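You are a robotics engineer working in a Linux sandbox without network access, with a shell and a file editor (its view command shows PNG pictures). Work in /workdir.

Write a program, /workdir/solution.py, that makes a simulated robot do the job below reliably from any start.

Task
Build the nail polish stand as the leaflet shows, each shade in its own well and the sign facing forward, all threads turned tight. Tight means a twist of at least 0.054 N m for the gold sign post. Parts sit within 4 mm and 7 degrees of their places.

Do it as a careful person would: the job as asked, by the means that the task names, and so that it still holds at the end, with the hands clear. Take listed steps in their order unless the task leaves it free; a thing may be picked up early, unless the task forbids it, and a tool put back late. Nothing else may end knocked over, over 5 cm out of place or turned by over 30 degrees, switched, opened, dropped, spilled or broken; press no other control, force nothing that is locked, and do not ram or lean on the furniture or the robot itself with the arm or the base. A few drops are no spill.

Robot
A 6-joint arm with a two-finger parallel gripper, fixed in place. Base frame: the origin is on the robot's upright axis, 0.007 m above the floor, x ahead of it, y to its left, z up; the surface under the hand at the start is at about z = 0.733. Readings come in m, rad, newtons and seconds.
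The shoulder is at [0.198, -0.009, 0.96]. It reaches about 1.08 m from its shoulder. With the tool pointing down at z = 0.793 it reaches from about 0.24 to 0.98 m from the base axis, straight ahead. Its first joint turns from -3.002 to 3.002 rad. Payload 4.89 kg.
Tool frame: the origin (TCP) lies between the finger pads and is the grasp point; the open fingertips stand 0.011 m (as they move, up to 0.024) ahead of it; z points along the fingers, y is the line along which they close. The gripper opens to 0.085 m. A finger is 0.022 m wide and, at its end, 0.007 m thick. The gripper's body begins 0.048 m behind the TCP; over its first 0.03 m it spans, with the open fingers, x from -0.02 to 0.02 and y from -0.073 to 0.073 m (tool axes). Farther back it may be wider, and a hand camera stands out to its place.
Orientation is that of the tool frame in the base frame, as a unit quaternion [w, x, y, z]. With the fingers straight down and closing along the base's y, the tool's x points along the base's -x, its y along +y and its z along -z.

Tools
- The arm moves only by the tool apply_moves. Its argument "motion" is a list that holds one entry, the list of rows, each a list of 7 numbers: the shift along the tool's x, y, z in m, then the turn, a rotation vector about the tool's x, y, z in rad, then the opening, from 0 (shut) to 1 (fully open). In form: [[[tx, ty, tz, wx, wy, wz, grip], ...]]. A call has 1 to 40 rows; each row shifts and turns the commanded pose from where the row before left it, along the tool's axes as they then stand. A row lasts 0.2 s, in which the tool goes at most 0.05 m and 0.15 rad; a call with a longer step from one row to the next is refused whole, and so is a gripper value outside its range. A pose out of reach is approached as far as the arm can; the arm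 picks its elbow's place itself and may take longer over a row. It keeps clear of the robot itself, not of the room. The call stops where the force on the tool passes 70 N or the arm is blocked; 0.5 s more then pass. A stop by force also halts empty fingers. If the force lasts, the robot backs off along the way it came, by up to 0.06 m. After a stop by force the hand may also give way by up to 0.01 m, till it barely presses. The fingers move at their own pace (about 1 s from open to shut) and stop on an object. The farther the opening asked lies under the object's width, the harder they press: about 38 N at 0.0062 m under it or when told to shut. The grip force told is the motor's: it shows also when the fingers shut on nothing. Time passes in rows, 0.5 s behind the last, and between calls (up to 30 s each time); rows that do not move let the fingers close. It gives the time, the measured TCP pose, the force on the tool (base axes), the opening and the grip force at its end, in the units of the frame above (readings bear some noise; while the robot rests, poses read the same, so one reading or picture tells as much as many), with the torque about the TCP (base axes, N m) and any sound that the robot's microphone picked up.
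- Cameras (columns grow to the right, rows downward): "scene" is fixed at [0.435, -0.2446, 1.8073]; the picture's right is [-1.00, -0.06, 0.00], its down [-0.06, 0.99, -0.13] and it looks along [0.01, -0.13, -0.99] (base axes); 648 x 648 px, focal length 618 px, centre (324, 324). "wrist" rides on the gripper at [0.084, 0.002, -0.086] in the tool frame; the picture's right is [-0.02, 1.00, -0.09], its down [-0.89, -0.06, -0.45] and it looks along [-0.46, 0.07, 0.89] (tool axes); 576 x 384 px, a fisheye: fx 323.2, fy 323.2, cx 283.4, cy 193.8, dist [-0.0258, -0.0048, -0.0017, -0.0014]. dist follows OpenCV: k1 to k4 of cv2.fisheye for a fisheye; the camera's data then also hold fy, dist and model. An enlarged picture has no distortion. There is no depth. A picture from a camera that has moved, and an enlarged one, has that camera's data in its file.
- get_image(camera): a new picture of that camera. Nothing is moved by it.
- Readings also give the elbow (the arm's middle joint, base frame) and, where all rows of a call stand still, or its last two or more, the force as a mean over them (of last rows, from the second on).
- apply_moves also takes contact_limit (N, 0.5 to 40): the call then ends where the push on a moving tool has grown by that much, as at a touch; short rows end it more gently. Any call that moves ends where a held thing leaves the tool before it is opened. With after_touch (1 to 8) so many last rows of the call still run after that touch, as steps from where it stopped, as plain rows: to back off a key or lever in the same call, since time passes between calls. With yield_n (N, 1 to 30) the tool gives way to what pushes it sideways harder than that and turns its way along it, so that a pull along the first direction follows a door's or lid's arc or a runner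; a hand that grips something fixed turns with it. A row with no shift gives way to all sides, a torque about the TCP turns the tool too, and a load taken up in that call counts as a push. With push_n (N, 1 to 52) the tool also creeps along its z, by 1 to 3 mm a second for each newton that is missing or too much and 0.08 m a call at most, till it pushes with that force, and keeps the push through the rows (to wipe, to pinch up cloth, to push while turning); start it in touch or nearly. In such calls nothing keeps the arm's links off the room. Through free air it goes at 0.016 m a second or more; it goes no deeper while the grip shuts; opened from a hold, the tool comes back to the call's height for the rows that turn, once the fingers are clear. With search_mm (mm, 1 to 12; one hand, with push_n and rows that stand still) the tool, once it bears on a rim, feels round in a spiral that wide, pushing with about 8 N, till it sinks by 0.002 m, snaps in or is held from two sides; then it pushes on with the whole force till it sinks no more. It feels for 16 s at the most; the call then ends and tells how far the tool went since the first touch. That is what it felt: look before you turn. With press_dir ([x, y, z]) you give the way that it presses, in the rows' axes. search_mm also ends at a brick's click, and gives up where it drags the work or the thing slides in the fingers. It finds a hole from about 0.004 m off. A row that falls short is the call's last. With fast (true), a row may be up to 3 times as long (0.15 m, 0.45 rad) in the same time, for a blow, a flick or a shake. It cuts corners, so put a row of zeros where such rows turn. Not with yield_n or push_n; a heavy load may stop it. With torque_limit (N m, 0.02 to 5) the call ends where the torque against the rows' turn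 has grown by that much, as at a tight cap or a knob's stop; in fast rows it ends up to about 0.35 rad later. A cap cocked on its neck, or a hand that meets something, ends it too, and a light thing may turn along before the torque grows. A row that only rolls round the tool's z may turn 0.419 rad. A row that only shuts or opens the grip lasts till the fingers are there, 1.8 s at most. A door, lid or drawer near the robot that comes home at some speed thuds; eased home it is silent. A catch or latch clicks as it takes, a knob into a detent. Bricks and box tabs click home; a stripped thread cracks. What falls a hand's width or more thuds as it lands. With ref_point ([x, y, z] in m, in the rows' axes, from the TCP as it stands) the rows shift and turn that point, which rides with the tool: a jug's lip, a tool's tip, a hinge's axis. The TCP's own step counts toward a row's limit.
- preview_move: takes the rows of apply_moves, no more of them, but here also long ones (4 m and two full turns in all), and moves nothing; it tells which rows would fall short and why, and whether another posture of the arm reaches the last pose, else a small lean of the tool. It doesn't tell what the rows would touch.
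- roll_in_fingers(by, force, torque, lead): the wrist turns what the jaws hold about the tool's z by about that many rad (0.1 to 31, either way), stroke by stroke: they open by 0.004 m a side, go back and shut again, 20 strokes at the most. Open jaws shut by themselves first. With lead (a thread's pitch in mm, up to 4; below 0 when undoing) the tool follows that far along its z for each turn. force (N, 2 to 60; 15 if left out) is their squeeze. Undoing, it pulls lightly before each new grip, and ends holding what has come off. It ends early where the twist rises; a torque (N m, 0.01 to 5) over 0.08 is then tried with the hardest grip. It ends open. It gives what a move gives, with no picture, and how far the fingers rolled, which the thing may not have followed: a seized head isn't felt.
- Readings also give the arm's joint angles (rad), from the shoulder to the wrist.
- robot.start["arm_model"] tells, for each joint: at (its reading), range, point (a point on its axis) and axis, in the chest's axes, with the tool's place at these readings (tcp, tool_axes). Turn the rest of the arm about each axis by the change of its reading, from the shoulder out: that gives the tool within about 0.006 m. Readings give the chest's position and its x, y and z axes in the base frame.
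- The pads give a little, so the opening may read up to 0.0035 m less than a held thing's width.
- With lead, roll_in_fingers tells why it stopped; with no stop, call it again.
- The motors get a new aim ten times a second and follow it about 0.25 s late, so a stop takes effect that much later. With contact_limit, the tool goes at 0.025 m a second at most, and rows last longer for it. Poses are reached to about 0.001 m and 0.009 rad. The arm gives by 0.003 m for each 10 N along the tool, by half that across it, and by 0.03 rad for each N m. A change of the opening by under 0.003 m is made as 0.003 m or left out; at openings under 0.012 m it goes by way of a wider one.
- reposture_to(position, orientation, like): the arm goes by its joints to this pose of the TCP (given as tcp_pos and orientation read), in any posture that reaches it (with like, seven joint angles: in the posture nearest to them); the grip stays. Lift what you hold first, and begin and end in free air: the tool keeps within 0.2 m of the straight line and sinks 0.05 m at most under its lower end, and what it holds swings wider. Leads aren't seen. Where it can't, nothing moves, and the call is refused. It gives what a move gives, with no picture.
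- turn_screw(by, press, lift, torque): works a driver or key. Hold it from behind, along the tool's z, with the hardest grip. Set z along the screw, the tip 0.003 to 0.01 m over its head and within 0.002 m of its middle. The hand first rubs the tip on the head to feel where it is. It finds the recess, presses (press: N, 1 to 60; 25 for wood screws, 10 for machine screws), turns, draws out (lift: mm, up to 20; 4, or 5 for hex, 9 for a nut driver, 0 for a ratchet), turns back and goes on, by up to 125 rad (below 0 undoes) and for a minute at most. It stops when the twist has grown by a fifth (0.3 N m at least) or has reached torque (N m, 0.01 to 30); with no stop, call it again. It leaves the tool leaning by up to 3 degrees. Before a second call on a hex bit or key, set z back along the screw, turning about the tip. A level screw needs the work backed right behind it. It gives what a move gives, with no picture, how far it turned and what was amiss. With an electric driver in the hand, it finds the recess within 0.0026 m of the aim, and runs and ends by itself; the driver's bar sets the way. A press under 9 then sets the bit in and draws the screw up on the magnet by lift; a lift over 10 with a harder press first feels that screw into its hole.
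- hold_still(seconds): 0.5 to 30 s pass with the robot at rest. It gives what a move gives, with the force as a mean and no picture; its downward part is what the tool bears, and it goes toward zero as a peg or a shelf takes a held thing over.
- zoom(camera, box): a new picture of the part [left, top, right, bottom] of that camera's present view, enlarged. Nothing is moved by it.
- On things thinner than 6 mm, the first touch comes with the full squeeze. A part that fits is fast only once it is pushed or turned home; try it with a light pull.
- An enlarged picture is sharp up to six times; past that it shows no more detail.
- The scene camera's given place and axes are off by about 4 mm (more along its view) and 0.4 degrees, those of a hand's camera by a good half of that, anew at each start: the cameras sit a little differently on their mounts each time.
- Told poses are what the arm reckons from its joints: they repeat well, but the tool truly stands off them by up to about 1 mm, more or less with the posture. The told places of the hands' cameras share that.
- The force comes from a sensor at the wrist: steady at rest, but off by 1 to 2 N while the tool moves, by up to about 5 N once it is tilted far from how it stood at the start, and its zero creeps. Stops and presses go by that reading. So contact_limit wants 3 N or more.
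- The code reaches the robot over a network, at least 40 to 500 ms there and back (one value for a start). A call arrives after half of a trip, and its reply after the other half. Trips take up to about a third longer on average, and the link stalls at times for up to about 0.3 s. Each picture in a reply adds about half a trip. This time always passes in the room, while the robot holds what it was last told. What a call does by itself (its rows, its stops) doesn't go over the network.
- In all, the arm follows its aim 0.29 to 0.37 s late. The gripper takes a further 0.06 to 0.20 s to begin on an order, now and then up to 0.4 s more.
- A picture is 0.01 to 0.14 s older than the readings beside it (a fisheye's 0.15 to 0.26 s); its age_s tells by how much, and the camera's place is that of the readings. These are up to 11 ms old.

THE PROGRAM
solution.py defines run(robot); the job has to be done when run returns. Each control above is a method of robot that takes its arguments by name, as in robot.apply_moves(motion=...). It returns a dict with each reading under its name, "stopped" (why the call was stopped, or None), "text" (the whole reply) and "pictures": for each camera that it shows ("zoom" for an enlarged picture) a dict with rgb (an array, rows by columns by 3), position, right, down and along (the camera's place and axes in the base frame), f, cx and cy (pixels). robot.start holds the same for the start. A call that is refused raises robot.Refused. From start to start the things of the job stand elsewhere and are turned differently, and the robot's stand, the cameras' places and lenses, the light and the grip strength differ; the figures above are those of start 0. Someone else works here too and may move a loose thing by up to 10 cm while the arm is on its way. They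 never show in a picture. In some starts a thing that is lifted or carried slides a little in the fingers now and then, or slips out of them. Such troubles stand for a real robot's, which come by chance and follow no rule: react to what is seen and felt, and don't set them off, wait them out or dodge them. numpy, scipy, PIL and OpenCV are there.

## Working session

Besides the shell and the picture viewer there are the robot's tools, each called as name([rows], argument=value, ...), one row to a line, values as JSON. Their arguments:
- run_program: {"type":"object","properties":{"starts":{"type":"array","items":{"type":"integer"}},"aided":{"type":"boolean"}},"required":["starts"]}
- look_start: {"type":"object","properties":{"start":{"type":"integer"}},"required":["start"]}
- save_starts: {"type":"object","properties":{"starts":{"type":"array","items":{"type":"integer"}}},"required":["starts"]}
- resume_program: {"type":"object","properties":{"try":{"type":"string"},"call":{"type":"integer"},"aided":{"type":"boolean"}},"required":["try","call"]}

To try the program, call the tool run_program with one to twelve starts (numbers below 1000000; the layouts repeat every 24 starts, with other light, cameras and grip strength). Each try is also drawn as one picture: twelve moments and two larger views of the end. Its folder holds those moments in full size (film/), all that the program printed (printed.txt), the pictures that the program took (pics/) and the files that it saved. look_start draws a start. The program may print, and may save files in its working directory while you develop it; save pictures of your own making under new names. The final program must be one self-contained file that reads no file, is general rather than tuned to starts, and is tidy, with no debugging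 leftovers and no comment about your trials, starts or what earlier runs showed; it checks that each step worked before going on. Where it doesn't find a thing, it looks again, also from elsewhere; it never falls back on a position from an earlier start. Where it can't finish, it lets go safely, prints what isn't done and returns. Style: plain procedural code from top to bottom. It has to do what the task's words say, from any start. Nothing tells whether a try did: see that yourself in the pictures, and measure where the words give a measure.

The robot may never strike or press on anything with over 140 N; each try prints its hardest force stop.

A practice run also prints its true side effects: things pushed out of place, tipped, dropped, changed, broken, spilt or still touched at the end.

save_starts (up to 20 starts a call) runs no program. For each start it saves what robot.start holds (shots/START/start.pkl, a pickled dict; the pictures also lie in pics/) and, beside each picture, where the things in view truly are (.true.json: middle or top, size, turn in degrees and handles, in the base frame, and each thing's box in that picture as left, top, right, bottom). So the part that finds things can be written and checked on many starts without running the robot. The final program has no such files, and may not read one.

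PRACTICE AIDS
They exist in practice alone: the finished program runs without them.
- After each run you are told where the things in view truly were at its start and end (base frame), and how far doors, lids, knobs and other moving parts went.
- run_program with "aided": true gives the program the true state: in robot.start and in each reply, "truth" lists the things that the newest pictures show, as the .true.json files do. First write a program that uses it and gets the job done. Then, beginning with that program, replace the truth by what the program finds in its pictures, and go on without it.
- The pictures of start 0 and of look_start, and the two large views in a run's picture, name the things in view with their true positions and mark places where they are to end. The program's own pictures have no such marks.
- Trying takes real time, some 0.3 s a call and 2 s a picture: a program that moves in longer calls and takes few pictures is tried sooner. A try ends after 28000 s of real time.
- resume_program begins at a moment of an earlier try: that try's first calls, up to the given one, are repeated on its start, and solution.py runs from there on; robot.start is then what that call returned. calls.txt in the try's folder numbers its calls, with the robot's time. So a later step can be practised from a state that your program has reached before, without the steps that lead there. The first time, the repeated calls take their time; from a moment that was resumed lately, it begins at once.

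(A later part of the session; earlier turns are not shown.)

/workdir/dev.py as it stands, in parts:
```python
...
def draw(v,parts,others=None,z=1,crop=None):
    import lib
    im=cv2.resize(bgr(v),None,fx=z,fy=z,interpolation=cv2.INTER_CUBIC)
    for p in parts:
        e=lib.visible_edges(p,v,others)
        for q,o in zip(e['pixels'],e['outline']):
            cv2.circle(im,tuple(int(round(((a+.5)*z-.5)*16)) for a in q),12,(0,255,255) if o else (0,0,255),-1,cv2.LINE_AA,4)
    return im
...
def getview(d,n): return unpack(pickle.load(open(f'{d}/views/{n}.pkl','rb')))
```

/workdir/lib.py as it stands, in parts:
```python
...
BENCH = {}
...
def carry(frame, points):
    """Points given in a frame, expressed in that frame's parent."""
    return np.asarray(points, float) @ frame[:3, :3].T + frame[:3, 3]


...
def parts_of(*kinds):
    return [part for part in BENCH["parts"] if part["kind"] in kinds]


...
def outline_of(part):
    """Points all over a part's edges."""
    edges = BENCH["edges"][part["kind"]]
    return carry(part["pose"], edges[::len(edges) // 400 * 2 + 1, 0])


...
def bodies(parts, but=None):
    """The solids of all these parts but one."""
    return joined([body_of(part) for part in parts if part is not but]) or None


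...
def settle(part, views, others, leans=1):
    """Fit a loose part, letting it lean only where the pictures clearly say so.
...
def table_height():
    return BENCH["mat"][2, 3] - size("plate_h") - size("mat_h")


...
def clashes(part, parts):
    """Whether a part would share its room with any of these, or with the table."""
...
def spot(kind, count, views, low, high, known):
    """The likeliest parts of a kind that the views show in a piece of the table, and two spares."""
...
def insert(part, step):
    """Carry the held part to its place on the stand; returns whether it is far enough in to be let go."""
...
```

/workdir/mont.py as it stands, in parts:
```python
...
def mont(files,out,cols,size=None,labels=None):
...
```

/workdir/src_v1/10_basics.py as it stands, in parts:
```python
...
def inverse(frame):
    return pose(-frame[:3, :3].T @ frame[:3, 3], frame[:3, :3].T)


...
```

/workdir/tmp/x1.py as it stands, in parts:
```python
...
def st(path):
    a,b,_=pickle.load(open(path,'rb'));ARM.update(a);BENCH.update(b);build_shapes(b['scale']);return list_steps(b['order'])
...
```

```bash
cd /workdir && cat src/60_shades.py src/70_survey.py
```

```text
# -------------------------------------------------------------------- shades

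SHADES = dict(white=(109, 112, 120), grey=(63, 66, 75), black=(28, 29, 32), brown=(52, 37, 31),
              red=(85, 28, 33), orange=(103, 57, 25), yellow=(106, 94, 28), pink=(113, 79, 95),
              green=(32, 69, 39), teal=(27, 79, 88), blue=(30, 41, 95), purple=(60, 35, 86))


def name_shades(colours):
    """The names of twelve colours, one of each shade, and their mean misfit."""
    def balanced(values):
        logs = np.log(np.array(values, float) + 8)
        logs -= logs.mean(axis=0)
        logs -= 0.4 * logs.mean(axis=1, keepdims=True)
        return logs / (logs.std() + 1e-6)

    misfit = np.linalg.norm(balanced(colours)[:, None] - balanced(list(SHADES.values())), axis=-1)
    rows, columns = linear_sum_assignment(misfit ** 2)
    return [list(SHADES)[column] for column in columns], misfit[rows, columns].mean()


def colour_of(bottle, views):
    """Median colour of the top of a bottle's cap in the views that show it."""
    points = carry(bottle["pose"], np.outer(size("top_h") - np.arange(1, 5) * MM, UP))
    samples = [np.zeros((0, 3))]
    for view in views:
        pixels, seen = project(view, points)
        screens = joined([bodies(BENCH["parts"], bottle), view["hand"]])
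        samples.append(sample(view["rgb"], pixels)[seen & ~hidden(screens, points, view["pose"][:3, 3], MM)])
    samples = np.concatenate(samples)
    return np.median(samples, axis=0) if len(samples) else np.zeros(3)


def well_place(row, column):
    """Where a well lies over the plate; rows count from the front, columns from the left."""
    return [(column - 1.5) * size("well_pitch"), size("slot_y") + (row - 1) * size("step_l")]


def read_key(view):
    """The shades in the leaflet's view from above, row by row from the front left.

    Returns their misfit, their names and the pixels of the panel's corners."""
    grey = cv2.GaussianBlur(view["rgb"].mean(axis=-1), (0, 0), 0.8)
    paper = cv2.dilate(cv2.medianBlur(grey, 5), np.ones((41, 41), np.uint8))
    plate = oblong(size("plate_x"), size("plate_y"))
    discs = np.array([well_place(row, column) for row in range(3) for column in range(4)])
    discs = discs[:, None] + (np.indices((9, 9)).reshape(2, -1).T - 4) * 2 * MM
    best = (np.inf, None, None)
    for contour in cv2.findContours((grey < 0.45 * paper).astype(np.uint8), cv2.RETR_LIST,
                                    cv2.CHAIN_APPROX_SIMPLE)[0]:
        hull = cv2.convexHull(contour)
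        corners = cv2.approxPolyDP(hull, 0.025 * cv2.arcLength(hull, True), True)[:, 0]
        if len(corners) != 4 or cv2.contourArea(hull) < 3000:
            continue
        rays = rays_through(view, corners) @ BENCH["mat"][:3, :3]
        flat = rays[:, :2] / -rays[:, 2:]
        corners = corners[np.argsort([heading(corner) for corner in flat - flat.mean(axis=0)])]
        warp = cv2.getPerspectiveTransform(plate.astype(np.float32), corners.astype(np.float32))
        names, misfit = name_shades(np.median(sample(view["rgb"], cv2.perspectiveTransform(discs, warp)), axis=1))
        if misfit < best[0]:
            best = (misfit, names, corners)
    return best


# ---------------------------------------------------------------- taking stock

STOCK = dict(rail=3, post=2, side=2, bottle=12, sign=1)
TABLE = np.array([[-0.58, -0.33], [0.58, 0.3]])


def find_plate():
    """Find the base plate and calibrate the hand camera on it; returns the views of it."""
    build_shapes(0.965)
    level = SURFACE + size("plate_h") + size("mat_h")
    home = shifted(ARM["aim"], UP * (level + 0.35 - ARM["aim"][2, 3]))
    ARM["grip"] = 1.0
    glide(home)
    rough = [make_view(ARM["robot"].start["pictures"]["scene"])]
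    for angle in (0, 0.6, -0.3, 1.2):
        frame = find_mat(rough, level)
        plate = dict(kind="plate", name="base plate", state="built", pose=frame)
        BENCH.update(mat=frame, plate=plate, parts=[plate], unseen=0.2)
        views = [shoot(outline_of(plate), 0.03)
                 for yaw, pitch in ((0, 0.25), (0, -0.3), (1.4, -0.2), (2.3, 0.2), (-1.2, -0.2), (-2.3, 0.2))
                 if look_at(frame[:3, 3], yaw, pitch, 0.36)]
        turned = dict(plate, pose=frame @ level_pose([0, 0, 0], np.pi))
        for part in (plate, turned):
            part["match"] = fit(part, views, [0.05, 0.05, 0.02, 0, 0, 0.2], [0.03, 0.02, 0.012])
        fit_lens([plate], views, [0.012, 0.008, 0.004, 0.002])
        for part in (plate, turned):
            part["match"] = fit(part, views, [0.01, 0.01, 0.01, 0, 0, 0.05], [0.006, 0.003, 0.002])
        plate.update(max(plate, turned, key=lambda part: part["match"]))
        log("plate", plate["match"], plate["pose"][:3, 3], BENCH["scale"])  # dev
        if plate["match"] > SURE:
            BENCH.update(mat=plate["pose"], parts=[plate, dict(kind="mat", state="fixed", pose=plate["pose"])])
            return views
        pivot = level_pose(ARM["root"], angle) @ pose(-ARM["root"])
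        fly(pivot @ home if reachable(pivot @ home) else home)
        rough = [shoot_window(np.array([0, -0.1]), 1.0),
                 make_view(ARM["robot"].get_image(camera="scene")["pictures"]["scene"])]
        ARM["lens"] = np.eye(4)
        build_shapes(0.965)
    raise RuntimeError("the base plate was not found")


def calibrate(views):
    """Refine the camera's mounting and the kit's size on all the parts found so far."""
    fit_lens(parts_being("built", "loose"), views, [0.006, 0.004, 0.003, 0.002])
    BENCH["mat"] = parts_of("mat")[0]["pose"] = BENCH["plate"]["pose"]


def place_leaflet(view, corners):
    """Work out from the corners of its view from above where the leaflet stands."""
    eye, rays = view["pose"][:3, 3], rays_through(view, corners)
    rays /= -rays[:, 2:]
    low = eye + rays[:2] * (eye[2] - table_height() - 0.015)
    high = eye + rays[2:] * length(low[1] - low[0]) / length(rays[2] - rays[3])
    slope = np.arcsin(unit(high.mean(axis=0) - low.mean(axis=0))[2])
    foot = level_pose(low.mean(axis=0), heading(low[1] - low[0] + high[0] - high[1]))
    BENCH["back"] = foot @ pose([0, -0.01, -0.015])
    BENCH["parts"].append(dict(kind="leaflet", state="fixed", pose=BENCH["back"] @ pose(axes=turn([slope, 0, 0]))))
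    log("leaflet", six(inverse(BENCH["mat"]) @ BENCH["back"]), np.degrees(slope))  # dev


def read_leaflet():
    """The shades as the leaflet orders them, row by row from the front left."""
    for x, y in ((0.05, 0.33), (0.2, 0.35), (-0.12, 0.35), (0.05, 0.45), (-0.3, 0.35), (0.35, 0.35)):
        for view in overviews([(x, y, 0, -0.3)]):
            misfit, _, corners = read_key(view)
            if misfit < 0.9:
                tangents = (corners - view["centre"]) / view["f"]
                view = shoot_window(tangents.mean(axis=0), 0.8 * np.ptp(tangents, axis=0).max())
                misfit, names, corners = read_key(view)
                if misfit < 0.5:
                    place_leaflet(view, corners)
                    log(misfit, names)  # dev
                    return names
    raise RuntimeError("the leaflet could not be read")


def gather(kind, count, views, corners):
    """Parts of a kind in a piece of the table; doubtful ones get a closer look."""
    chosen = spot(kind, count, views, *corners, BENCH["parts"])
    for part in chosen:
        settle(part, views, bodies(BENCH["parts"]), 5)
    log("  spot", kind, count, [round(part["match"], 2) for part in chosen])  # dev
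    for part in chosen:
        if part["match"] < SURE and sum(each["match"] > SURE for each in chosen) < count:
            closer = close_views(part)
            views += closer
            settle(part, closer if len(closer) > 1 else views, bodies(BENCH["parts"]), 5)
            log("  closer", round(part["match"], 2), loc(part))  # dev
    return [part for part in best_apart(chosen, BENCH["parts"], count) if part["match"] > 0.53]


def forget(part):
    BENCH["parts"] = [each for each in BENCH["parts"] if each is not part]


def review(views):
    """Refit the loose parts that the views show, and forget those that are gone."""
    for part in parts_being("loose"):
        shown = [view for view in views if project(view, outline_of(part))[1].mean() > 0.8]
        if len(shown) > 2 and settle(part, shown, bodies(BENCH["parts"], part), 5) < 0.45:
            log("  gone", part["name"], part["match"])  # dev
            forget(part)


def name_bottles(views):
    """Tell the bottles' shades: all against the palette at first, later by their known colours."""
    fresh = [bottle for bottle in parts_of("bottle") if bottle["name"] == "bottle"]
    colours = np.array([colour_of(bottle, views) for bottle in fresh]).reshape(-1, 3)
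    if len(fresh) == len(SHADES):
        BENCH["colours"] = {shade + " bottle": colour for shade, colour in zip(name_shades(colours)[0], colours)}
    names = sorted(set(BENCH["colours"]) - {bottle["name"] for bottle in parts_of("bottle")})
    known = np.array([BENCH["colours"][name] for name in names]).reshape(-1, 3)
    for row, column in zip(*linear_sum_assignment((np.log((colours[:, None] + 8) / (known + 8)) ** 2).sum(axis=-1))):
        fresh[row]["name"] = names[column]
        log("  named", names[column], colours[row], known[column])  # dev


def take_stock(views, corners):
    """Find every missing part: in this piece of the table at first, then all over it."""
    for turned in (0.6, -0.6, None):
        review(views)
        missing = []
        for kind, count in STOCK.items():
            count -= len(parts_of(kind))
            found = gather(kind, count, views, corners) if count else []
            BENCH["parts"] += found
            for part in found: log("  found", kind, round(part["match"], 2), loc(part), middle_of(part), part["pose"][2, :3].round(2))  # dev
            missing += [kind] * (count - len(found))
            if found and kind in ("rail", "sign") and not BENCH["colours"]:
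                calibrate(views)
        if not missing:
            for part in parts_being("loose"):
                sunk = ground(middle_of(part)[None])[0] - outline_of(part)[:, 2].min()
                part["pose"] = shifted(part["pose"], UP * sunk * (abs(sunk) < 2.5 * MM))
            name_bottles(views)
            BENCH["unseen"] = 0.05
            return
        if turned:
            views, corners = views + overviews(stations_all_over(turned)), TABLE
    raise RuntimeError("not found: " + ", ".join(missing))


def find_again(part):
    """Take stock anew round a part that is not where it was thought to be."""
    log("FIND AGAIN", part["name"], loc(part))  # dev
    forget(part)
    BENCH["unseen"] = 0.2
    stations = stations_round(middle_of(part))
    views = overviews(stations)
    fall = outline_of(part)[:, 2].min() - table_height()
    below = [dict(part, pose=shifted(part["pose"], -UP * drop)) for drop in np.arange(0, max(fall, 0) + 0.005, 0.01)]
    for guess in below:
        settle(guess, views, bodies(BENCH["parts"]))
    log("  below", [round(guess["match"], 2) for guess in below])  # dev
    best = max(below, key=lambda guess: guess["match"])
    if best["match"] > 0.7:
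        BENCH["parts"].append(best)
    take_stock(views, np.array(stations[0][:2]) + [[-0.25], [0.25]])


def move_stand(frame):
    """Carry the base plate and all that is built on it to a new pose."""
    change = frame @ inverse(BENCH["plate"]["pose"])
    for part in parts_being("built"):
        part["pose"] = change @ part["pose"]


def fit_stand(views, reaches=(0.012, 0.006, 0.003, 0.002), shifts=((0, 0, 0),)):
    """Refit all that is built so far as one shape; returns whether it was found."""
    edges, solids = [], []
    for part in parts_being("built"):
        local = inverse(BENCH["plate"]["pose"]) @ part["pose"]
        edges.append(BENCH["edges"][part["kind"]] @ local[:3, :3].T)
        edges[-1][:, 0] += local[:3, 3]
        solids.append(BENCH["solids"][part["kind"]].copy())
        solids[-1][:, :3] = carry(local, solids[-1][:, :3])
    BENCH["edges"]["stand"], BENCH["solids"]["stand"] = np.concatenate(edges), np.concatenate(solids)
    stands = [dict(kind="stand", pose=shifted(BENCH["plate"]["pose"], shift)) for shift in shifts]
    for stand in stands:
        stand["match"] = fit(stand, views, [0.03, 0.03, 0.0003, 0, 0, 0.2], reaches,
                             bodies(parts_being("loose", "fixed")))
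    stand = max(stands, key=lambda each: each["match"])
    log("  stand", views[0]["n"], round(stand["match"], 2), six(inverse(BENCH["plate"]["pose"]) @ stand["pose"]))  # dev
    if stand["match"] > 0.55:
        move_stand(stand["pose"])
    return stand["match"] > 0.55


def find_stand():
    """Look for the stand from all sides, also where it may have been moved to; returns the views."""
    BENCH["unseen"] = 0.2
    views = overviews(stations_round(BENCH["plate"]["pose"][:3, 3]))
    BENCH["unseen"] = 0.05
    ticks = np.linspace(-0.09, 0.09, 5)
    if not (fit_stand(views) or fit_stand(views, (0.03, 0.03, 0.02, 0.012, 0.006, 0.003),
                                          [(x, y, 0) for x in ticks for y in ticks])):
        raise RuntimeError("the stand was not found again")
    return views
```

```bash
cd /workdir && ls runs/027_start60/film runs/027_start60/views | head -150 | tr '\n' ' '; cat sv.py; cat exp/hook.py
```

```text
runs/027_start60/film: 00_0s.png 01_35s.png 02_57s.png 03_92s.png 04_120s.png 05_157s.png 06_228s.png 07_290s.png 08_398s.png 09_502s.png 10_590s.png 11_728s.png  runs/027_start60/views: 102.pkl 104.pkl 106.pkl 108.pkl 11.pkl 110.pkl 112.pkl 114.pkl 117.pkl 122.pkl 124.pkl 126.pkl 128.pkl 13.pkl 130.pkl 132.pkl 134.pkl 136.pkl 138.pkl 140.pkl 142.pkl 144.pkl 146.pkl 148.pkl 15.pkl 150.pkl 152.pkl 154.pkl 156.pkl 158.pkl 16.pkl 160.pkl 162.pkl 164.pkl 166.pkl 168.pkl 170.pkl 172.pkl 174.pkl 176.pkl 178.pkl 18.pkl 180.pkl 182.pkl 184.pkl 186.pkl 188.pkl 190.pkl 192.pkl 194.pkl 196.pkl 198.pkl 20.pkl 200.pkl 202.pkl 204.pkl 206.pkl 208.pkl 210.pkl 212.pkl 214.pkl 216.pkl 218.pkl 22.pkl 220.pkl 222.pkl 224.pkl 227.pkl 229.pkl 231.pkl 233.pkl 235.pkl 237.pkl 239.pkl 24.pkl 241.pkl 243.pkl 245.pkl 247.pkl 249.pkl 251.pkl 26.pkl 28.pkl 3.pkl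 30.pkl 32.pkl 34.pkl 36.pkl 38.pkl 40.pkl 42.pkl 44.pkl 46.pkl 48.pkl 5.pkl 50.pkl 52.pkl 54.pkl 56.pkl 58.pkl 60.pkl 62.pkl 64.pkl 66.pkl 68.pkl 7.pkl 70.pkl 72.pkl 74.pkl 76.pkl 78.pkl 80.pkl 83.pkl 85.pkl 9.pkl 90.pkl 92.pkl 94.pkl 97.pkl # sv.py start_or_dir first last [cols size overlay]
from dev import *
import lib
a=sys.argv;d=a[1] if '/' in a[1] else last(a[1])
ns=sorted(int(os.path.basename(f)[:-4]) for f in glob.glob(d+'/views/*.pkl'))
ns=[int(x) for x in a[2].split(',')] if ',' in a[2] else [n for n in ns if int(a[2])<=n<=int(a[3])]
ims=[]
for n in ns:
    v=getview(d,n);lib.build_shapes(v['scale']);ims.append(draw(v,[p for p in v['parts'] if p['kind'] not in('mat','leaflet')]) if len(a)>6 else bgr(v))
mont(ims,'tmp/a.png',int(a[4]) if len(a)>4 else 4,int(a[5]) if len(a)>5 else 400,ns)


# ---- dev only
import pickle, time, os, glob, traceback, copy
np.set_printoptions(suppress=True,linewidth=200,precision=4)
T0=time.time();DEV=dict(n=0,nv=0,log=None)
def log(*a):
    if DEV['log'] is None: DEV['log']=open('log.txt','a')
    print('[%d %.0fs]'%(DEV['n'],ARM['reply']['time_s']),*a,file=DEV['log'],flush=True)
class Proxy:
    def __init__(s,r): s.r=r;s.start=r.start;s.Refused=r.Refused
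    def __getattr__(s,k):
        f=getattr(s.r,k)
        def g(**kw):
            DEV['n']+=1;r=f(**kw)
            if k not in('zoom','get_image','preview_move') and ((r['stopped'] and not ('contact_limit' in kw or 'torque_limit' in kw)) or 'sound' in r['text'] or 'hear' in r['text'] or 'reach' in r['text'] or k!='apply_moves' or 'search_mm' in kw):
                log(k,{a:b for a,b in kw.items() if a!='motion'},'|'.join(l for l in r['text'].split('\n') if not l.startswith(('time_s','tcp_pos','orient','joint','elbow','chest','grasp_f'))))
            return r
        return g
def pack(v):
    v=dict(v);v['rgb']=cv2.imencode('.jpg',v['rgb'].astype(np.uint8),[cv2.IMWRITE_JPEG_QUALITY,98,cv2.IMWRITE_JPEG_SAMPLING_FACTOR,cv2.IMWRITE_JPEG_SAMPLING_FACTOR_444])[1];return v
def state(): return ({k:v for k,v in ARM.items() if k!='robot'},{k:v for k,v in BENCH.items() if k not in('edges','solids')})
def save(tag):
    log('SAVE',tag,'real %.0f cpu %.0f'%(time.time()-T0,time.process_time()));pickle.dump(state()+(dict(DEV,log=None),),open('state_%d.pkl'%DEV['n'],'wb'))
def restore(robot,path):
    a,b,d=pickle.load(open(path,'rb'));ARM.update(a);BENCH.update(b);DEV.update(d);ARM['robot']=robot;build_shapes(BENCH['scale']);note(robot.start)
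_sw=shoot_window
def shoot_window(m,h):
    v=_sw(m,h);os.makedirs('views',exist_ok=True)
    pickle.dump(dict(pack(v),parts=copy.deepcopy(BENCH.get('parts')),scale=BENCH['scale']),open('views/%d.pkl'%DEV['n'],'wb'));v['n']=DEV['n'];return v
def loc(p): return (carry(inverse(BENCH['plate']['pose']),p['pose'][:3,3])*1000).round(1)
def six(F): return np.r_[(F[:3,3]*1000).round(2),(turn_vector(F[:3,:3])*1000).round(1)]
def dev_steps(steps): return steps
def dev_seated(part,step): pass
```

```bash
cd /workdir && python3 sv.py runs/027_start60 122,124,126,128,130,132 0 3 500
```

```text
(no output)
```

View /workdir/tmp/a.png

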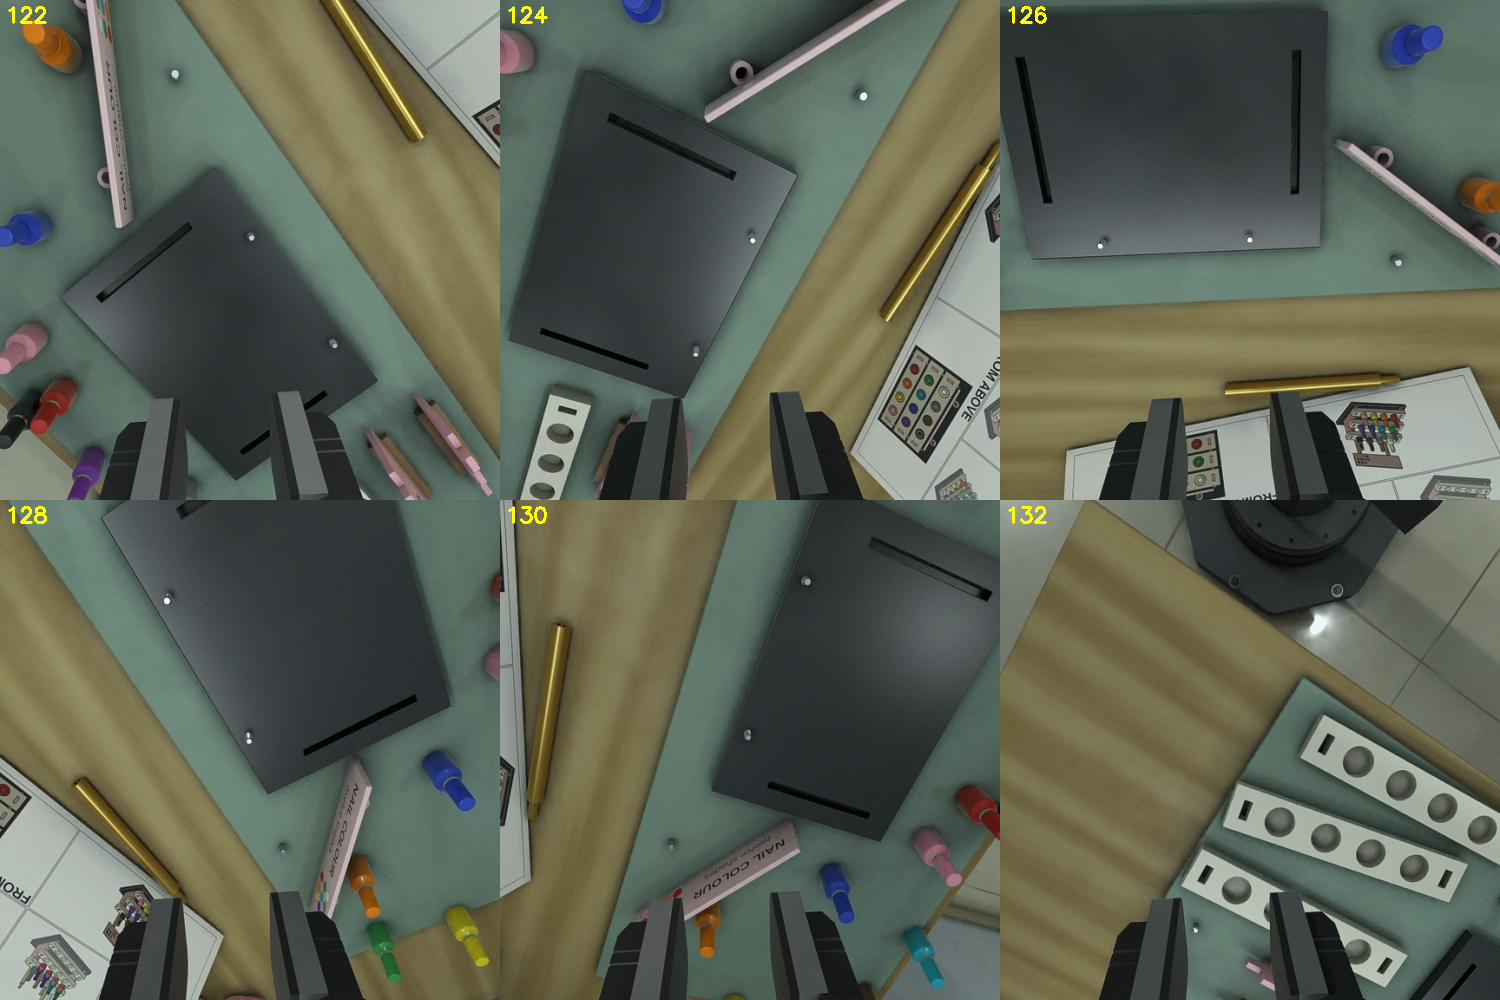

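```bash
cd /workdir && cat dev.py; cat src/40_shapes.py; cat tmp/x1.py | head -60
```

```text
import numpy as np, time, os, sys, pickle, cv2, json, glob
from scipy.spatial.transform import Rotation as Rot
np.set_printoptions(suppress=True,linewidth=200,precision=4)
def Rq(q): return Rot.from_quat([q[1],q[2],q[3],q[0]]).as_matrix()
def down(yaw,pitch=0): return Rot.from_euler('z',yaw).as_matrix()@np.diag([-1.,1,-1])@Rot.from_euler('y',pitch).as_matrix()
S={}
def rows(robot,rw,**k):
    r=robot.apply_moves(motion=[[[float(x) for x in q] for q in rw]],**k);S['r']=r;return r
def go(robot,p,R,g=1,still=2,**k):
    p0=np.array(S['r']['tcp_pos']);R0=Rq(S['r']['orientation'])
    w=Rot.from_matrix(R0.T@R).as_rotvec();d=np.array(p)-p0
    n=int(max(1,np.ceil(np.linalg.norm(d)/.045),np.ceil(np.linalg.norm(w)/.14)))
    rw=[[*((R0@Rot.from_rotvec(w*i/n).as_matrix()).T@d/n),*(w/n),g] for i in range(n)]+[[0]*6+[g]]*still
    return rows(robot,rw,**k)
def err(tag,p,R):
    r=S['r'];print(tag,r['time_s'],np.round((np.array(r['tcp_pos'])-p)*1000,2),np.round(Rot.from_matrix(Rq(r['orientation'])@R.T).as_rotvec()*1000,0),r['joint angles'],r['stopped'])
def truth(i):
    s={}
    for cam in ('scene','wrist'):
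        for t in json.load(open(f'/workdir/shots/{i}/pics/000_{cam}.true.json'))['things']:
            s[(t['name'],tuple(t['centre']))]=t
    return list(s.values())
def unpack(v):
    import lib
    v=dict(v);v['rgb']=cv2.imdecode(v['rgb'],1).astype(np.float32)
    if 'hand' not in v: v['hand']=lib.placed(lib.gripper_solids(v['width']),v['tool'])
    return v
def load(i,name='data.pkl'):
    D=pickle.load(open(sorted(glob.glob(f'/workdir/runs/*_start{i}/{name}'))[-1],'rb'))
    for k,v in D.items():
        if isinstance(v,list) and v and isinstance(v[0],dict) and 'rgb' in v[0]: D[k]=[unpack(x) for x in v]
    return D
def bgr(v): return np.ascontiguousarray(np.clip(v['rgb'],0,255).astype(np.uint8)[...,::-1])
from mont import mont
def draw(v,parts,others=None,z=1,crop=None):
    import lib
    im=cv2.resize(bgr(v),None,fx=z,fy=z,interpolation=cv2.INTER_CUBIC)
    for p in parts:
        e=lib.visible_edges(p,v,others)
        for q,o in zip(e['pixels'],e['outline']):
            cv2.circle(im,tuple(int(round(((a+.5)*z-.5)*16)) for a in q),12,(0,255,255) if o else (0,0,255),-1,cv2.LINE_AA,4)
    return im
def calib(D,verbose=False):
    import lib
    from lib import ARM,BENCH,MM
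    ARM['lens']=np.eye(4);ARM['mount']=D['mount'];lib.build_shapes(.965)
    plate=dict(kind='plate',pose=D['F'].copy())
    q=lib.fit(plate,D['cal'],[.05,.05,.02,0,0,.2],[.03,.02,.012])
    q2=0;lib.fit_lens([plate],D['cal'],[.012,.008,.004,.002,.0015])
    for k,V in D.items():
        if isinstance(V,list):
            for v in V:
                if v['tool'] is not None: v['pose']=v['told']@ARM['lens']
    if verbose: print('q %.2f %.2f'%(q,q2),'scale %.4f'%BENCH['scale'],plate['pose'][:3,3],'lens',(ARM['lens'][:3,3]*1000).round(2),(lib.turn_vector(ARM['lens'][:3,:3])*1000).round(1))
    return plate
def bp(v,u,w,z):
    d=v['pose'][:3,:3]@[(u-v['centre'][0])/v['f'],(w-v['centre'][1])/v['f'],1];return v['pose'][:3,3]+d*(z-v['pose'][2,3])/d[2]
STARTS=[0,1,2,4,9,10,15,16,17,20,22,23]
def fake(D):
    import lib,types
    lib.wake(types.SimpleNamespace(start=D['start']))
def loadcal(i):
    import lib
    D=load(i);known,lib.ARM['lens'],s=pickle.load(open(f'/workdir/data/cal{i}.pkl','rb'));lib.build_shapes(s);lib.ARM['mount']=D['mount']
    for k in ('survey','cal','leaf'):
        for v in D[k]: v['pose']=v['told']@lib.ARM['lens']
    lib.BENCH['mat']=known[0]['pose'];return D,known
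def crops(part,V,n=4,side=400,parts=None,pad=20):
    import lib
    out=[];pts=lib.carry(part['pose'],lib.BENCH['edges'][part['kind']][:,0])
    for v in sorted(V,key=lambda v:-lib.project(v,pts)[1].mean())[:n]:
        px,ok=lib.project(v,pts)
        if not ok.any(): out.append(np.zeros((side,side,3),np.uint8));continue
        lo,hi=px[ok].min(0),px[ok].max(0);h=(hi-lo).max()/2+pad;c=(lo+hi)/2;z=side/2/h
        im=cv2.warpAffine(bgr(v),np.array([[z,0,side/2-z*c[0]],[0,z,side/2-z*c[1]]]),(side,side),flags=cv2.INTER_CUBIC)
        for p in parts or [part]:
            e=lib.visible_edges(p,v)
            for q,o in zip(e['pixels'],e['outline']): cv2.circle(im,tuple(int(a*16) for a in (q-c)*z+side/2),12,(0,255,255) if o else (0,0,255),-1,cv2.LINE_AA,4)
        out.append(im)
    return out
def last(i): return sorted(glob.glob(f'/workdir/runs/*_start{i}')+glob.glob(f'/workdir/runs/*_start{i}_*'))[-1]
def getview(d,n): return unpack(pickle.load(open(f'{d}/views/{n}.pkl','rb')))

# -------------------------------------------------------------------- shapes
# The kit's proportions in mm; its true size is measured on the base plate. All
# frames have x to the right, y to the rear and z up, as the part is built in.

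KIT = dict(
    mat_x=390.3, mat_y=165.0, mat_shift=-29.7, mat_h=12.7, leaf_x=200.0, leaf_y=170.0, leaf_shift=-97.0,
    plate_x=120.0, plate_y=84.6, plate_h=15.8, slot_x=98.1, slot_y=-10.4, slot_w=3.5, slot_l=50.7, slot_h=11.6,
    stud_x=60.0, stud_y=73.1, stud_r=2.45, stud_h=11.1,
    post_r=6.95, post_h=156.2, pin_r=3.9, pin_h=177.0,
    side_w=2.85, tongue_l=49.9, tongue_h=12.1, step_l=46.0, step_h=32.0, first_h=23.7,
    tab_l=7.85, tab_h=16.0,
    rail_x=112.0, rail_y=19.9, rail_h=17.6, well_pitch=44.0, well_r=13.45, well_h=13.2, eye_w=3.75, eye_l=8.8,
    body_r=12.5, body_h=31.4, neck_h=39.7, cap_r=7.25, top_r=6.95, top_h=73.0,
    sign_x=94.8, sign_h=54.8, sign_back=-7.3, sign_front=-12.0, socket_r=7.8, socket_h=25.6,
    bore_r=4.4)
ROUND = ("post", "bottle")


def slab_edges(outline, low, high, axes=(0, 1, 2), hole=False):
    """Edge samples (point, tangent, both face normals) of an extruded outline.

    The outline runs anticlockwise; of a hole only the upper rim is kept."""
    outline, rows = np.array(outline, float), []
    for before, start, end in zip(np.roll(outline, 1, 0), outline, np.roll(outline, -1, 0)):
        came, goes = unit(start - before), unit(end - start)
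        wall = np.array([goes[1], -goes[0], 0]) * (-1 if hole else 1)
        count = max(3, round(length(end - start) / 3.5))
        for share in (np.arange(count) + 0.5) / count:
            for height, face in [(high, UP)] if hole else [(high, UP), (low, -UP)]:
                rows.append([[*(start + share * (end - start)), height], [*goes, 0], wall, face])
        if not hole and came[0] * goes[1] - came[1] * goes[0] > 0:
            count = max(3, round((high - low) / 3.5))
            for share in (np.arange(count) + 0.75) / (count + 0.5):
                rows.append([[*start, low + share * (high - low)], UP, wall, [came[1], -came[0], 0]])
    return np.array(rows, float)[:, :, np.argsort(axes)]


def lathe_edges(profile, middle=(0, 0)):
    """Edge samples of a turned shape whose (radius, height) profile runs upward."""
    profile, rows = np.array(profile, float), []
    slopes = unit(np.diff(profile, axis=0))
    normals = slopes[:, ::-1] * [1, -1]

    def spun(pair, angle):
        return [pair[0] * np.cos(angle), pair[0] * np.sin(angle), pair[1]]

    for start, end, slope, normal in zip(profile, profile[1:], slopes, normals):
        count = round(abs(end[1] - start[1]) / 3.5) if normal[0] > 0 else 0
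        for share in (np.arange(count) + 0.5) / max(count, 1):
            for angle in np.arange(32) * np.pi / 16:
                rows.append([spun(start + share * (end - start), angle), spun(slope, angle),
                             spun(normal, angle - np.pi / 32), spun(normal, angle + np.pi / 32)])
    for ring, below, above in zip(profile[1:], normals, normals[1:]):
        for angle in np.linspace(0, 2 * np.pi, max(10, round(2.2 * ring[0])), endpoint=False):
            rows.append([spun(ring, angle), spun([1, 0], angle + np.pi / 2),
                         spun(below, angle), spun(above, angle)])
    rows = np.array(rows)
    rows[:, 0, :2] += middle
    return rows


def oblong(half_x, half_y, x=0.0, y=0.0):
    return np.array([[-1, -1], [1, -1], [1, 1], [-1, 1]]) * [half_x, half_y] + [x, y]


def block(half_x, half_y, low, high, x=0.0, y=0.0):
    """A solid box as middle, half sizes and a flag that it is not round."""
    return [x, y, (low + high) / 2, half_x, half_y, (high - low) / 2, 0]


def drum(radius, low, high, x=0.0, y=0.0):
    return [x, y, (low + high) / 2, radius, radius, (high - low) / 2, 1]


def mat_shape(k):
    """The mat in the frame of the plate on it, with its holders and the table under it."""
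    top, table = -k["plate_h"], -k["plate_h"] - k["mat_h"]
    solids = [block(k["mat_x"], k["mat_y"], table, top, 0, k["mat_shift"]), block(900, 600, table - 60, table)]
    solids += [block(46, 3.1, top, top + 8, 224.5, y + edge) for y in (49.5, 104.5) for edge in (-6.9, 6.9)]
    solids += [drum(2.5, top, top + 12, x, y) for x, y in ((-311, 100.5), (-191, 100.5), (349.5, 104.5), (349.5, 49.5))]
    return [slab_edges(oblong(k["mat_x"], k["mat_y"], 0, k["mat_shift"]), table, top)], solids


def leaflet_shape(k):
    """The propped up leaflet: x along its foot and y up its page, from under its view from above."""
    return ([slab_edges(oblong(k["leaf_x"], k["leaf_y"], k["leaf_shift"], k["leaf_y"]), -2, 0)],
            [block(k["leaf_x"], k["leaf_y"], -80, 0, k["leaf_shift"], k["leaf_y"])])


def plate_shape(k):
    edges = [slab_edges(oblong(k["plate_x"], k["plate_y"]), -k["plate_h"], 0)]
    solids = [block(k["plate_x"], k["plate_y"], -k["plate_h"], 0)]
    radius, height = k["stud_r"], k["stud_h"]
    for end in (-1, 1):
        slot = oblong(k["slot_w"], k["slot_l"], end * k["slot_x"], k["slot_y"])
        stud = (end * k["stud_x"], k["stud_y"])
        edges += [slab_edges(slot, 0, 0, hole=True),
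                  lathe_edges([(radius, 0), (radius, height - 0.6), (radius - 0.6, height),
                               (0, height)], stud)]
        solids.append(drum(radius, 0, height, *stud))
    return edges, solids


def post_shape(k):
    profile = [(0, 0), (k["post_r"], 0), (k["post_r"], k["post_h"]), (k["pin_r"], k["post_h"])]
    pin = [(k["pin_r"], k["post_h"]), (k["pin_r"], k["pin_h"] - 3), (k["pin_r"] - 1.5, k["pin_h"]),
           (0, k["pin_h"])]
    return ([lathe_edges(profile), lathe_edges(pin)],
            [drum(k["post_r"], 0, k["post_h"]), drum(k["pin_r"], k["post_h"], k["pin_h"] - 1)])


def side_shape(k):
    half, foot = k["step_l"] / 2, k["tongue_h"]
    outline = [(-3 * half, foot), (-k["tongue_l"], foot), (-k["tongue_l"], 0), (k["tongue_l"], 0),
               (k["tongue_l"], foot), (3 * half, foot)]
    solids = [block(k["side_w"], k["tongue_l"], 0, foot + 2)]
    for row in (2, 1, 0):
        y, z = (row - 1) * k["step_l"], k["first_h"] + row * k["step_h"]
        outline += [(y + half, z), (y + k["tab_l"], z), (y + k["tab_l"], z + k["tab_h"]),
                    (y - k["tab_l"], z + k["tab_h"]), (y - k["tab_l"], z), (y - half, z)]
        solids += [block(k["side_w"], half, foot, z, 0, y),
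                   block(k["side_w"], k["tab_l"], z - 2, z + k["tab_h"], 0, y)]
    return [slab_edges(outline, -k["side_w"], k["side_w"], axes=(1, 2, 0))], solids


def rail_shape(k):
    top, radius = k["rail_h"], k["well_r"]
    edges = [slab_edges(oblong(k["rail_x"], k["rail_y"]), 0, top)]
    edges += [slab_edges(oblong(k["eye_w"], k["eye_l"], end * k["slot_x"]), 0, top, hole=True)
              for end in (-1, 1)]
    edges += [lathe_edges([(radius + 1, top), (radius, top), (radius, top - 1)],
                          ((column - 1.5) * k["well_pitch"], 0)) for column in range(4)]
    return edges, [block(k["rail_x"], k["rail_y"], 0, top)]


def bottle_shape(k):
    body, shoulder, neck = k["body_r"], k["body_h"], k["neck_h"]
    profile = [(0, 0), (body - 1.5, 0), (body, 1.8), (body, shoulder),
               (body - 1.6, 0.45 * shoulder + 0.55 * neck), (k["cap_r"], neck)]
    cap = [(k["cap_r"], neck), (k["top_r"], k["top_h"] - 1.3), (k["top_r"] - 1.2, k["top_h"]),
           (0, k["top_h"])]
    return ([lathe_edges(profile), lathe_edges(cap)],
            [drum(body, 1, shoulder + 1), drum(k["top_r"] + 0.3, shoulder, k["top_h"] - 0.6)])


def sign_shape(k):
    depth, y = (k["sign_back"] - k["sign_front"]) / 2, (k["sign_back"] + k["sign_front"]) / 2
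    edges = [slab_edges(oblong(k["sign_x"], depth, 0, y), 0, k["sign_h"])]
    solids = [block(k["sign_x"], depth, 0, k["sign_h"], 0, y)]
    for x in (-k["stud_x"], k["stud_x"]):
        edges.append(lathe_edges([(0, 0), (k["socket_r"], 0), (k["socket_r"], k["socket_h"]),
                                  (k["bore_r"], k["socket_h"]), (k["bore_r"], 0)], (x, 0)))
        solids.append(drum(k["socket_r"], 0, k["socket_h"], x))
    return edges, solids


def in_metres(solids, scale=1.0):
    return np.array(solids, float) * ([scale * MM] * 6 + [1])


def build_shapes(scale):
    """Edge samples and solids of every kind of part, at the kit's true size."""
    makers = dict(mat=mat_shape, leaflet=leaflet_shape, plate=plate_shape, post=post_shape,
                  side=side_shape, rail=rail_shape, bottle=bottle_shape, sign=sign_shape)
    BENCH.update(scale=scale, edges={}, solids={})
    for kind, maker in makers.items():
        edges, solids = maker(KIT)
        BENCH["edges"][kind] = np.concatenate(edges) * np.array([scale * MM, 1, 1, 1])[:, None]
        BENCH["solids"][kind] = in_metres(solids, scale)


def size(name):
    return KIT[name] * BENCH["scale"] * MM


def fingertip(width):
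    """How far the fingertips stand ahead of the TCP at this opening."""
    return np.sqrt(0.0575 ** 2 - (width / 2 - 0.0057) ** 2) - 0.033


def gripper_solids(width):
    """The gripper as boxes in the tool frame; the pads come first."""
    gap, tip = width / 2 / MM, fingertip(width) / MM
    elbow = 62 + 0.26 * gap
    solids = [block(11, 3.4, tip - 38, tip, 0, hand * (gap + 3.4)) for hand in (-1, 1)]
    for hand in (-1, 1):
        solids += [block(7.5, 3.2, tip - 38, tip - 6, 0, hand * (gap + 9.8)),
                   block(14, 7, tip - 50, tip - 37, 0, hand * (gap + 8)),
                   block(14, 15, tip - 58, tip - 43, 0, hand * (gap + 17))]
        for share in (0.3, 0.65, 1.0):
            inner, outer = gap + 3 + share * (4 - gap), gap + 32 + share * (elbow - gap - 32)
            low = tip - 58 - 38 * share
            solids.append(block(19.5, (outer - inner) / 2, low - 8 * share, low + 14, 0,
                                hand * (outer + inner) / 2))
    solids += [block(14, 22, -90, -49), block(20, 43, -106, -72), drum(39, -240, -104)]
    return in_metres(solids)


@lru_cache(maxsize=None)
def hand_points(millimetres):
    """Points along the edges of the gripper and its camera at an opening, in the tool frame."""
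    x, y, z = ARM["mount"][:3, 3] / MM
    extras = in_metres([block(12, 19, -124, -85, -43), block(20, 22, z - 36, z + 6, x, y),
                        block(18, 8, -130, -106, 55)])
    points = []
    for solid in np.concatenate([gripper_solids(millimetres * MM), extras]):
        spacing = 4 * MM + 0.07 * abs(solid[2])
        ticks = [np.linspace(-1, 1, 2 + int(2 * half / spacing)) for half in solid[3:6]]
        lattice = np.stack(np.meshgrid(*ticks), axis=-1).reshape(-1, 3)
        lattice = lattice[(np.abs(lattice) == 1).sum(axis=1) > 1]
        if solid[6]:
            lattice[:, :2] = unit(lattice[:, :2])
        points.append(solid[:3] + lattice * solid[3:6])
    return np.concatenate(points)


def placed(solids, frame):
    """Solids as frames, half sizes and round flags in the frame's parent."""
    frames = np.repeat(frame[None], len(solids), axis=0)
    frames[:, :3, 3] = carry(frame, solids[:, :3])
    return frames, solids[:, 3:6], solids[:, 6] > 0


def parts_of(*kinds):
    return [part for part in BENCH["parts"] if part["kind"] in kinds]


def parts_being(*states):
    """The things on the bench that are "fixed", "loose" or "built" into the stand."""
    return [part for part in BENCH["parts"] if part["state"] in states]


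def body_of(part):
    return placed(BENCH["solids"][part["kind"]], part["pose"])


def outline_of(part):
    """Points all over a part's edges."""
    edges = BENCH["edges"][part["kind"]]
    return carry(part["pose"], edges[::len(edges) // 400 * 2 + 1, 0])


def middle_of(part):
    points = BENCH["edges"][part["kind"]][:, 0]
    return carry(part["pose"], (points.min(axis=0) + points.max(axis=0)) / 2)


def joined(tables):
    return tuple(np.concatenate(column) for column in zip(*tables))


def bodies(parts, but=None):
    """The solids of all these parts but one."""
    return joined([body_of(part) for part in parts if part is not but]) or None


def within(body, points):
    """Points in the frame of each solid: an array of solids by points by 3."""
    return (points[None] - body[0][:, None, :3, 3]) @ body[0][:, :3, :3]


def distances(body, points):
    """Signed distance of each point to the nearest solid."""
    local = within(body, points)
    over = np.abs(local) - body[1][:, None]
    over[body[2], :, 0] = np.linalg.norm(local[body[2], :, :2], axis=-1) - body[1][body[2], :1]
    over[body[2], :, 1] = -1.0
    return (np.linalg.norm(np.maximum(over, 0), axis=-1) + np.minimum(over.max(axis=-1), 0)).min(axis=0)


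def hidden(body, points, eye, swell):
    """Whether solids, grown by swell, lie between each point and the eye."""
    half = (body[1] + swell)[:, None]
    start = within(body, points)
    ray = within(body, eye[None]) - start + 1e-9
    one, other = (-half - start) / ray, (half - start) / ray
    enter, leave = np.minimum(one, other).max(axis=-1), np.maximum(one, other).min(axis=-1)
    square = (ray[..., :2] ** 2).sum(axis=-1)
    nearest = -(start[..., :2] * ray[..., :2]).sum(axis=-1) / square
    chord = nearest ** 2 - ((start[..., :2] ** 2).sum(axis=-1) - half[..., 0] ** 2) / square
    chord = np.where(body[2][:, None], np.sqrt(np.maximum(chord, 0)), np.inf)
    enter, leave = np.maximum(enter, nearest - chord), np.minimum(leave, nearest + chord)
    return (np.maximum(enter, 0) < np.minimum(leave, 0.9)).any(axis=0)

import sys;sys.path.insert(0,'/workdir')
from dev import *
import lib;from lib import *
import collections
def st(path):
    a,b,_=pickle.load(open(path,'rb'));ARM.update(a);BENCH.update(b);build_shapes(b['scale']);return list_steps(b['order'])
def why(part,frame,hold,width):
    tool=frame@inverse(hold)
    if tool[2,2]>-.45: return 'flat',0
    if not(reachable(tool) and reachable(shifted(tool,UP*.07))): j=posture(shifted(tool,UP*.07));return 'reach',j['stretch']
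    hand=carry(tool,hand_points(round(width/MM)));floors=parts_of('mat','plate')
    r=room(hand,bodies([dict(part,pose=frame)]),.004)
    if r<.0007: return 'self',r
    r=room(hand,bodies(floors),.004)
    if r<.0007: return 'floor',r
    others=bodies(parts_of('leaflet',*STOCK),part)
    g=[min(room(hand+way_in(tool)*r,others,.015) for r in(0,.015,.04)),room(hand,bodies(parts_of('leaflet')))-.015,arm_room(tool,joined([others,bodies(floors)]))-.005]
    if min(g)<.0015: return ['others','leaf','arm'][int(np.argmin(g))],min(g)
    return 'ok',awkwardness(part,frame,hold,width)
if __name__=='__main__':
  steps=st('runs/026_start36/state_483.pkl');p=parts_of('sign')[0];print(p['pose'],inverse(BENCH['plate']['pose'])@BENCH['back'])
  C=collections.Counter()
  for g in grasps_on(p):
    w=[why(p,p['pose'],g['take'],g['across']+s) for s in(.016,)][0];C[w[0]]+=1
    T=p['pose']@inverse(g['take'])
    if w[0] not in('flat','reach'): print(w,round(g['cost'],2),T[:3,2],T[:3,0],round(posture(T)['stretch'],3))
  print(C)
```

```bash
cd /workdir && export OMP_NUM_THREADS=1 OPENBLAS_NUM_THREADS=1; cat > tmp/y1.py <<'E'
import sys;sys.path.insert(0,'/workdir');sys.path.insert(0,'/workdir/tmp')
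from x1 import *
d='runs/027_start60'
steps=st(d+'/state_76.pkl')
V=[getview(d,n) for n in (122,124,126,128,130)]
BENCH['parts']=V[-1]['parts'];BENCH['plate']=parts_of('plate')[0]
x,y=-.059,.071
t=time.time()
ch=spot('post',1,V,np.array([x-.25,y-.25]),np.array([x+.25,y+.25]),BENCH['parts'])
print(time.time()-t)
def info(p):
    L=inverse(BENCH['mat'])@p['pose']
    return round(p['match'],2),(L[:3,3]*1000).round(1),L[:3,2].round(3),'sunk',round(1000*(table_height()-outline_of(p)[:,2].min()),1),clashes(p,BENCH['parts']),(carry(inverse(BENCH['back']),carry(p['pose'],[[0,0,0],[0,0,.177]]))*1000).round(1)
for p in ch:
    print(info(p));settle(p,V,bodies(BENCH['parts']),5);print(info(p))
pickle.dump(ch,open('tmp/ch.pkl','wb'))
mont([draw(v,ch[:2]+parts_of('leaflet'),z=2) for v in V],'tmp/a.png',3,640)
E
python3 tmp/y1.py
```

```text
2.412029504776001
(0.65, array([-32.7, 233.2, -23.7]), array([-0.999, -0.041, -0.   ]), 'sunk', np.float64(2.4), np.False_, array([[ -65.5,  -25.3,    4.7],
       [-240.9,   -1. ,    4.7]]))
(0.63, array([-32.7, 233.4, -24.5]), array([-0.999, -0.041, -0.   ]), 'sunk', np.float64(3.2), np.False_, array([[ -65.5,  -25.1,    4. ],
       [-240.8,   -0.7,    4. ]]))
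(0.54, array([-278.7,  224.7,  -25.5]), array([0.121, 0.117, 0.986]), 'sunk', np.float64(-1.8), np.False_, array([[-309.2,   10.1,    2.9],
       [-284.4,   26.7,  177.4]]))
(0.52, array([-278.6,  224.6,  -25.5]), array([0.122, 0.117, 0.986]), 'sunk', np.float64(-1.9), np.False_, array([[-309.1,   10. ,    3. ],
       [-284.2,   26.5,  177.4]]))
(0.34, array([-36.7, 231.5, -28.4]), array([0., 0., 1.]), 'sunk', np.float64(0.2), np.False_, array([[-69.7, -26.2,   0.1],
       [-69.7, -26.2, 177.1]]))
(0.35, array([-36.4, 231.5, -28.9]), array([ 0., -0.,  1.]), 'sunk', np.float64(0.7), np.False_, array([[-69.5, -26.3,  -0.5],
       [-69.5, -26.3, 176.5]]))
```

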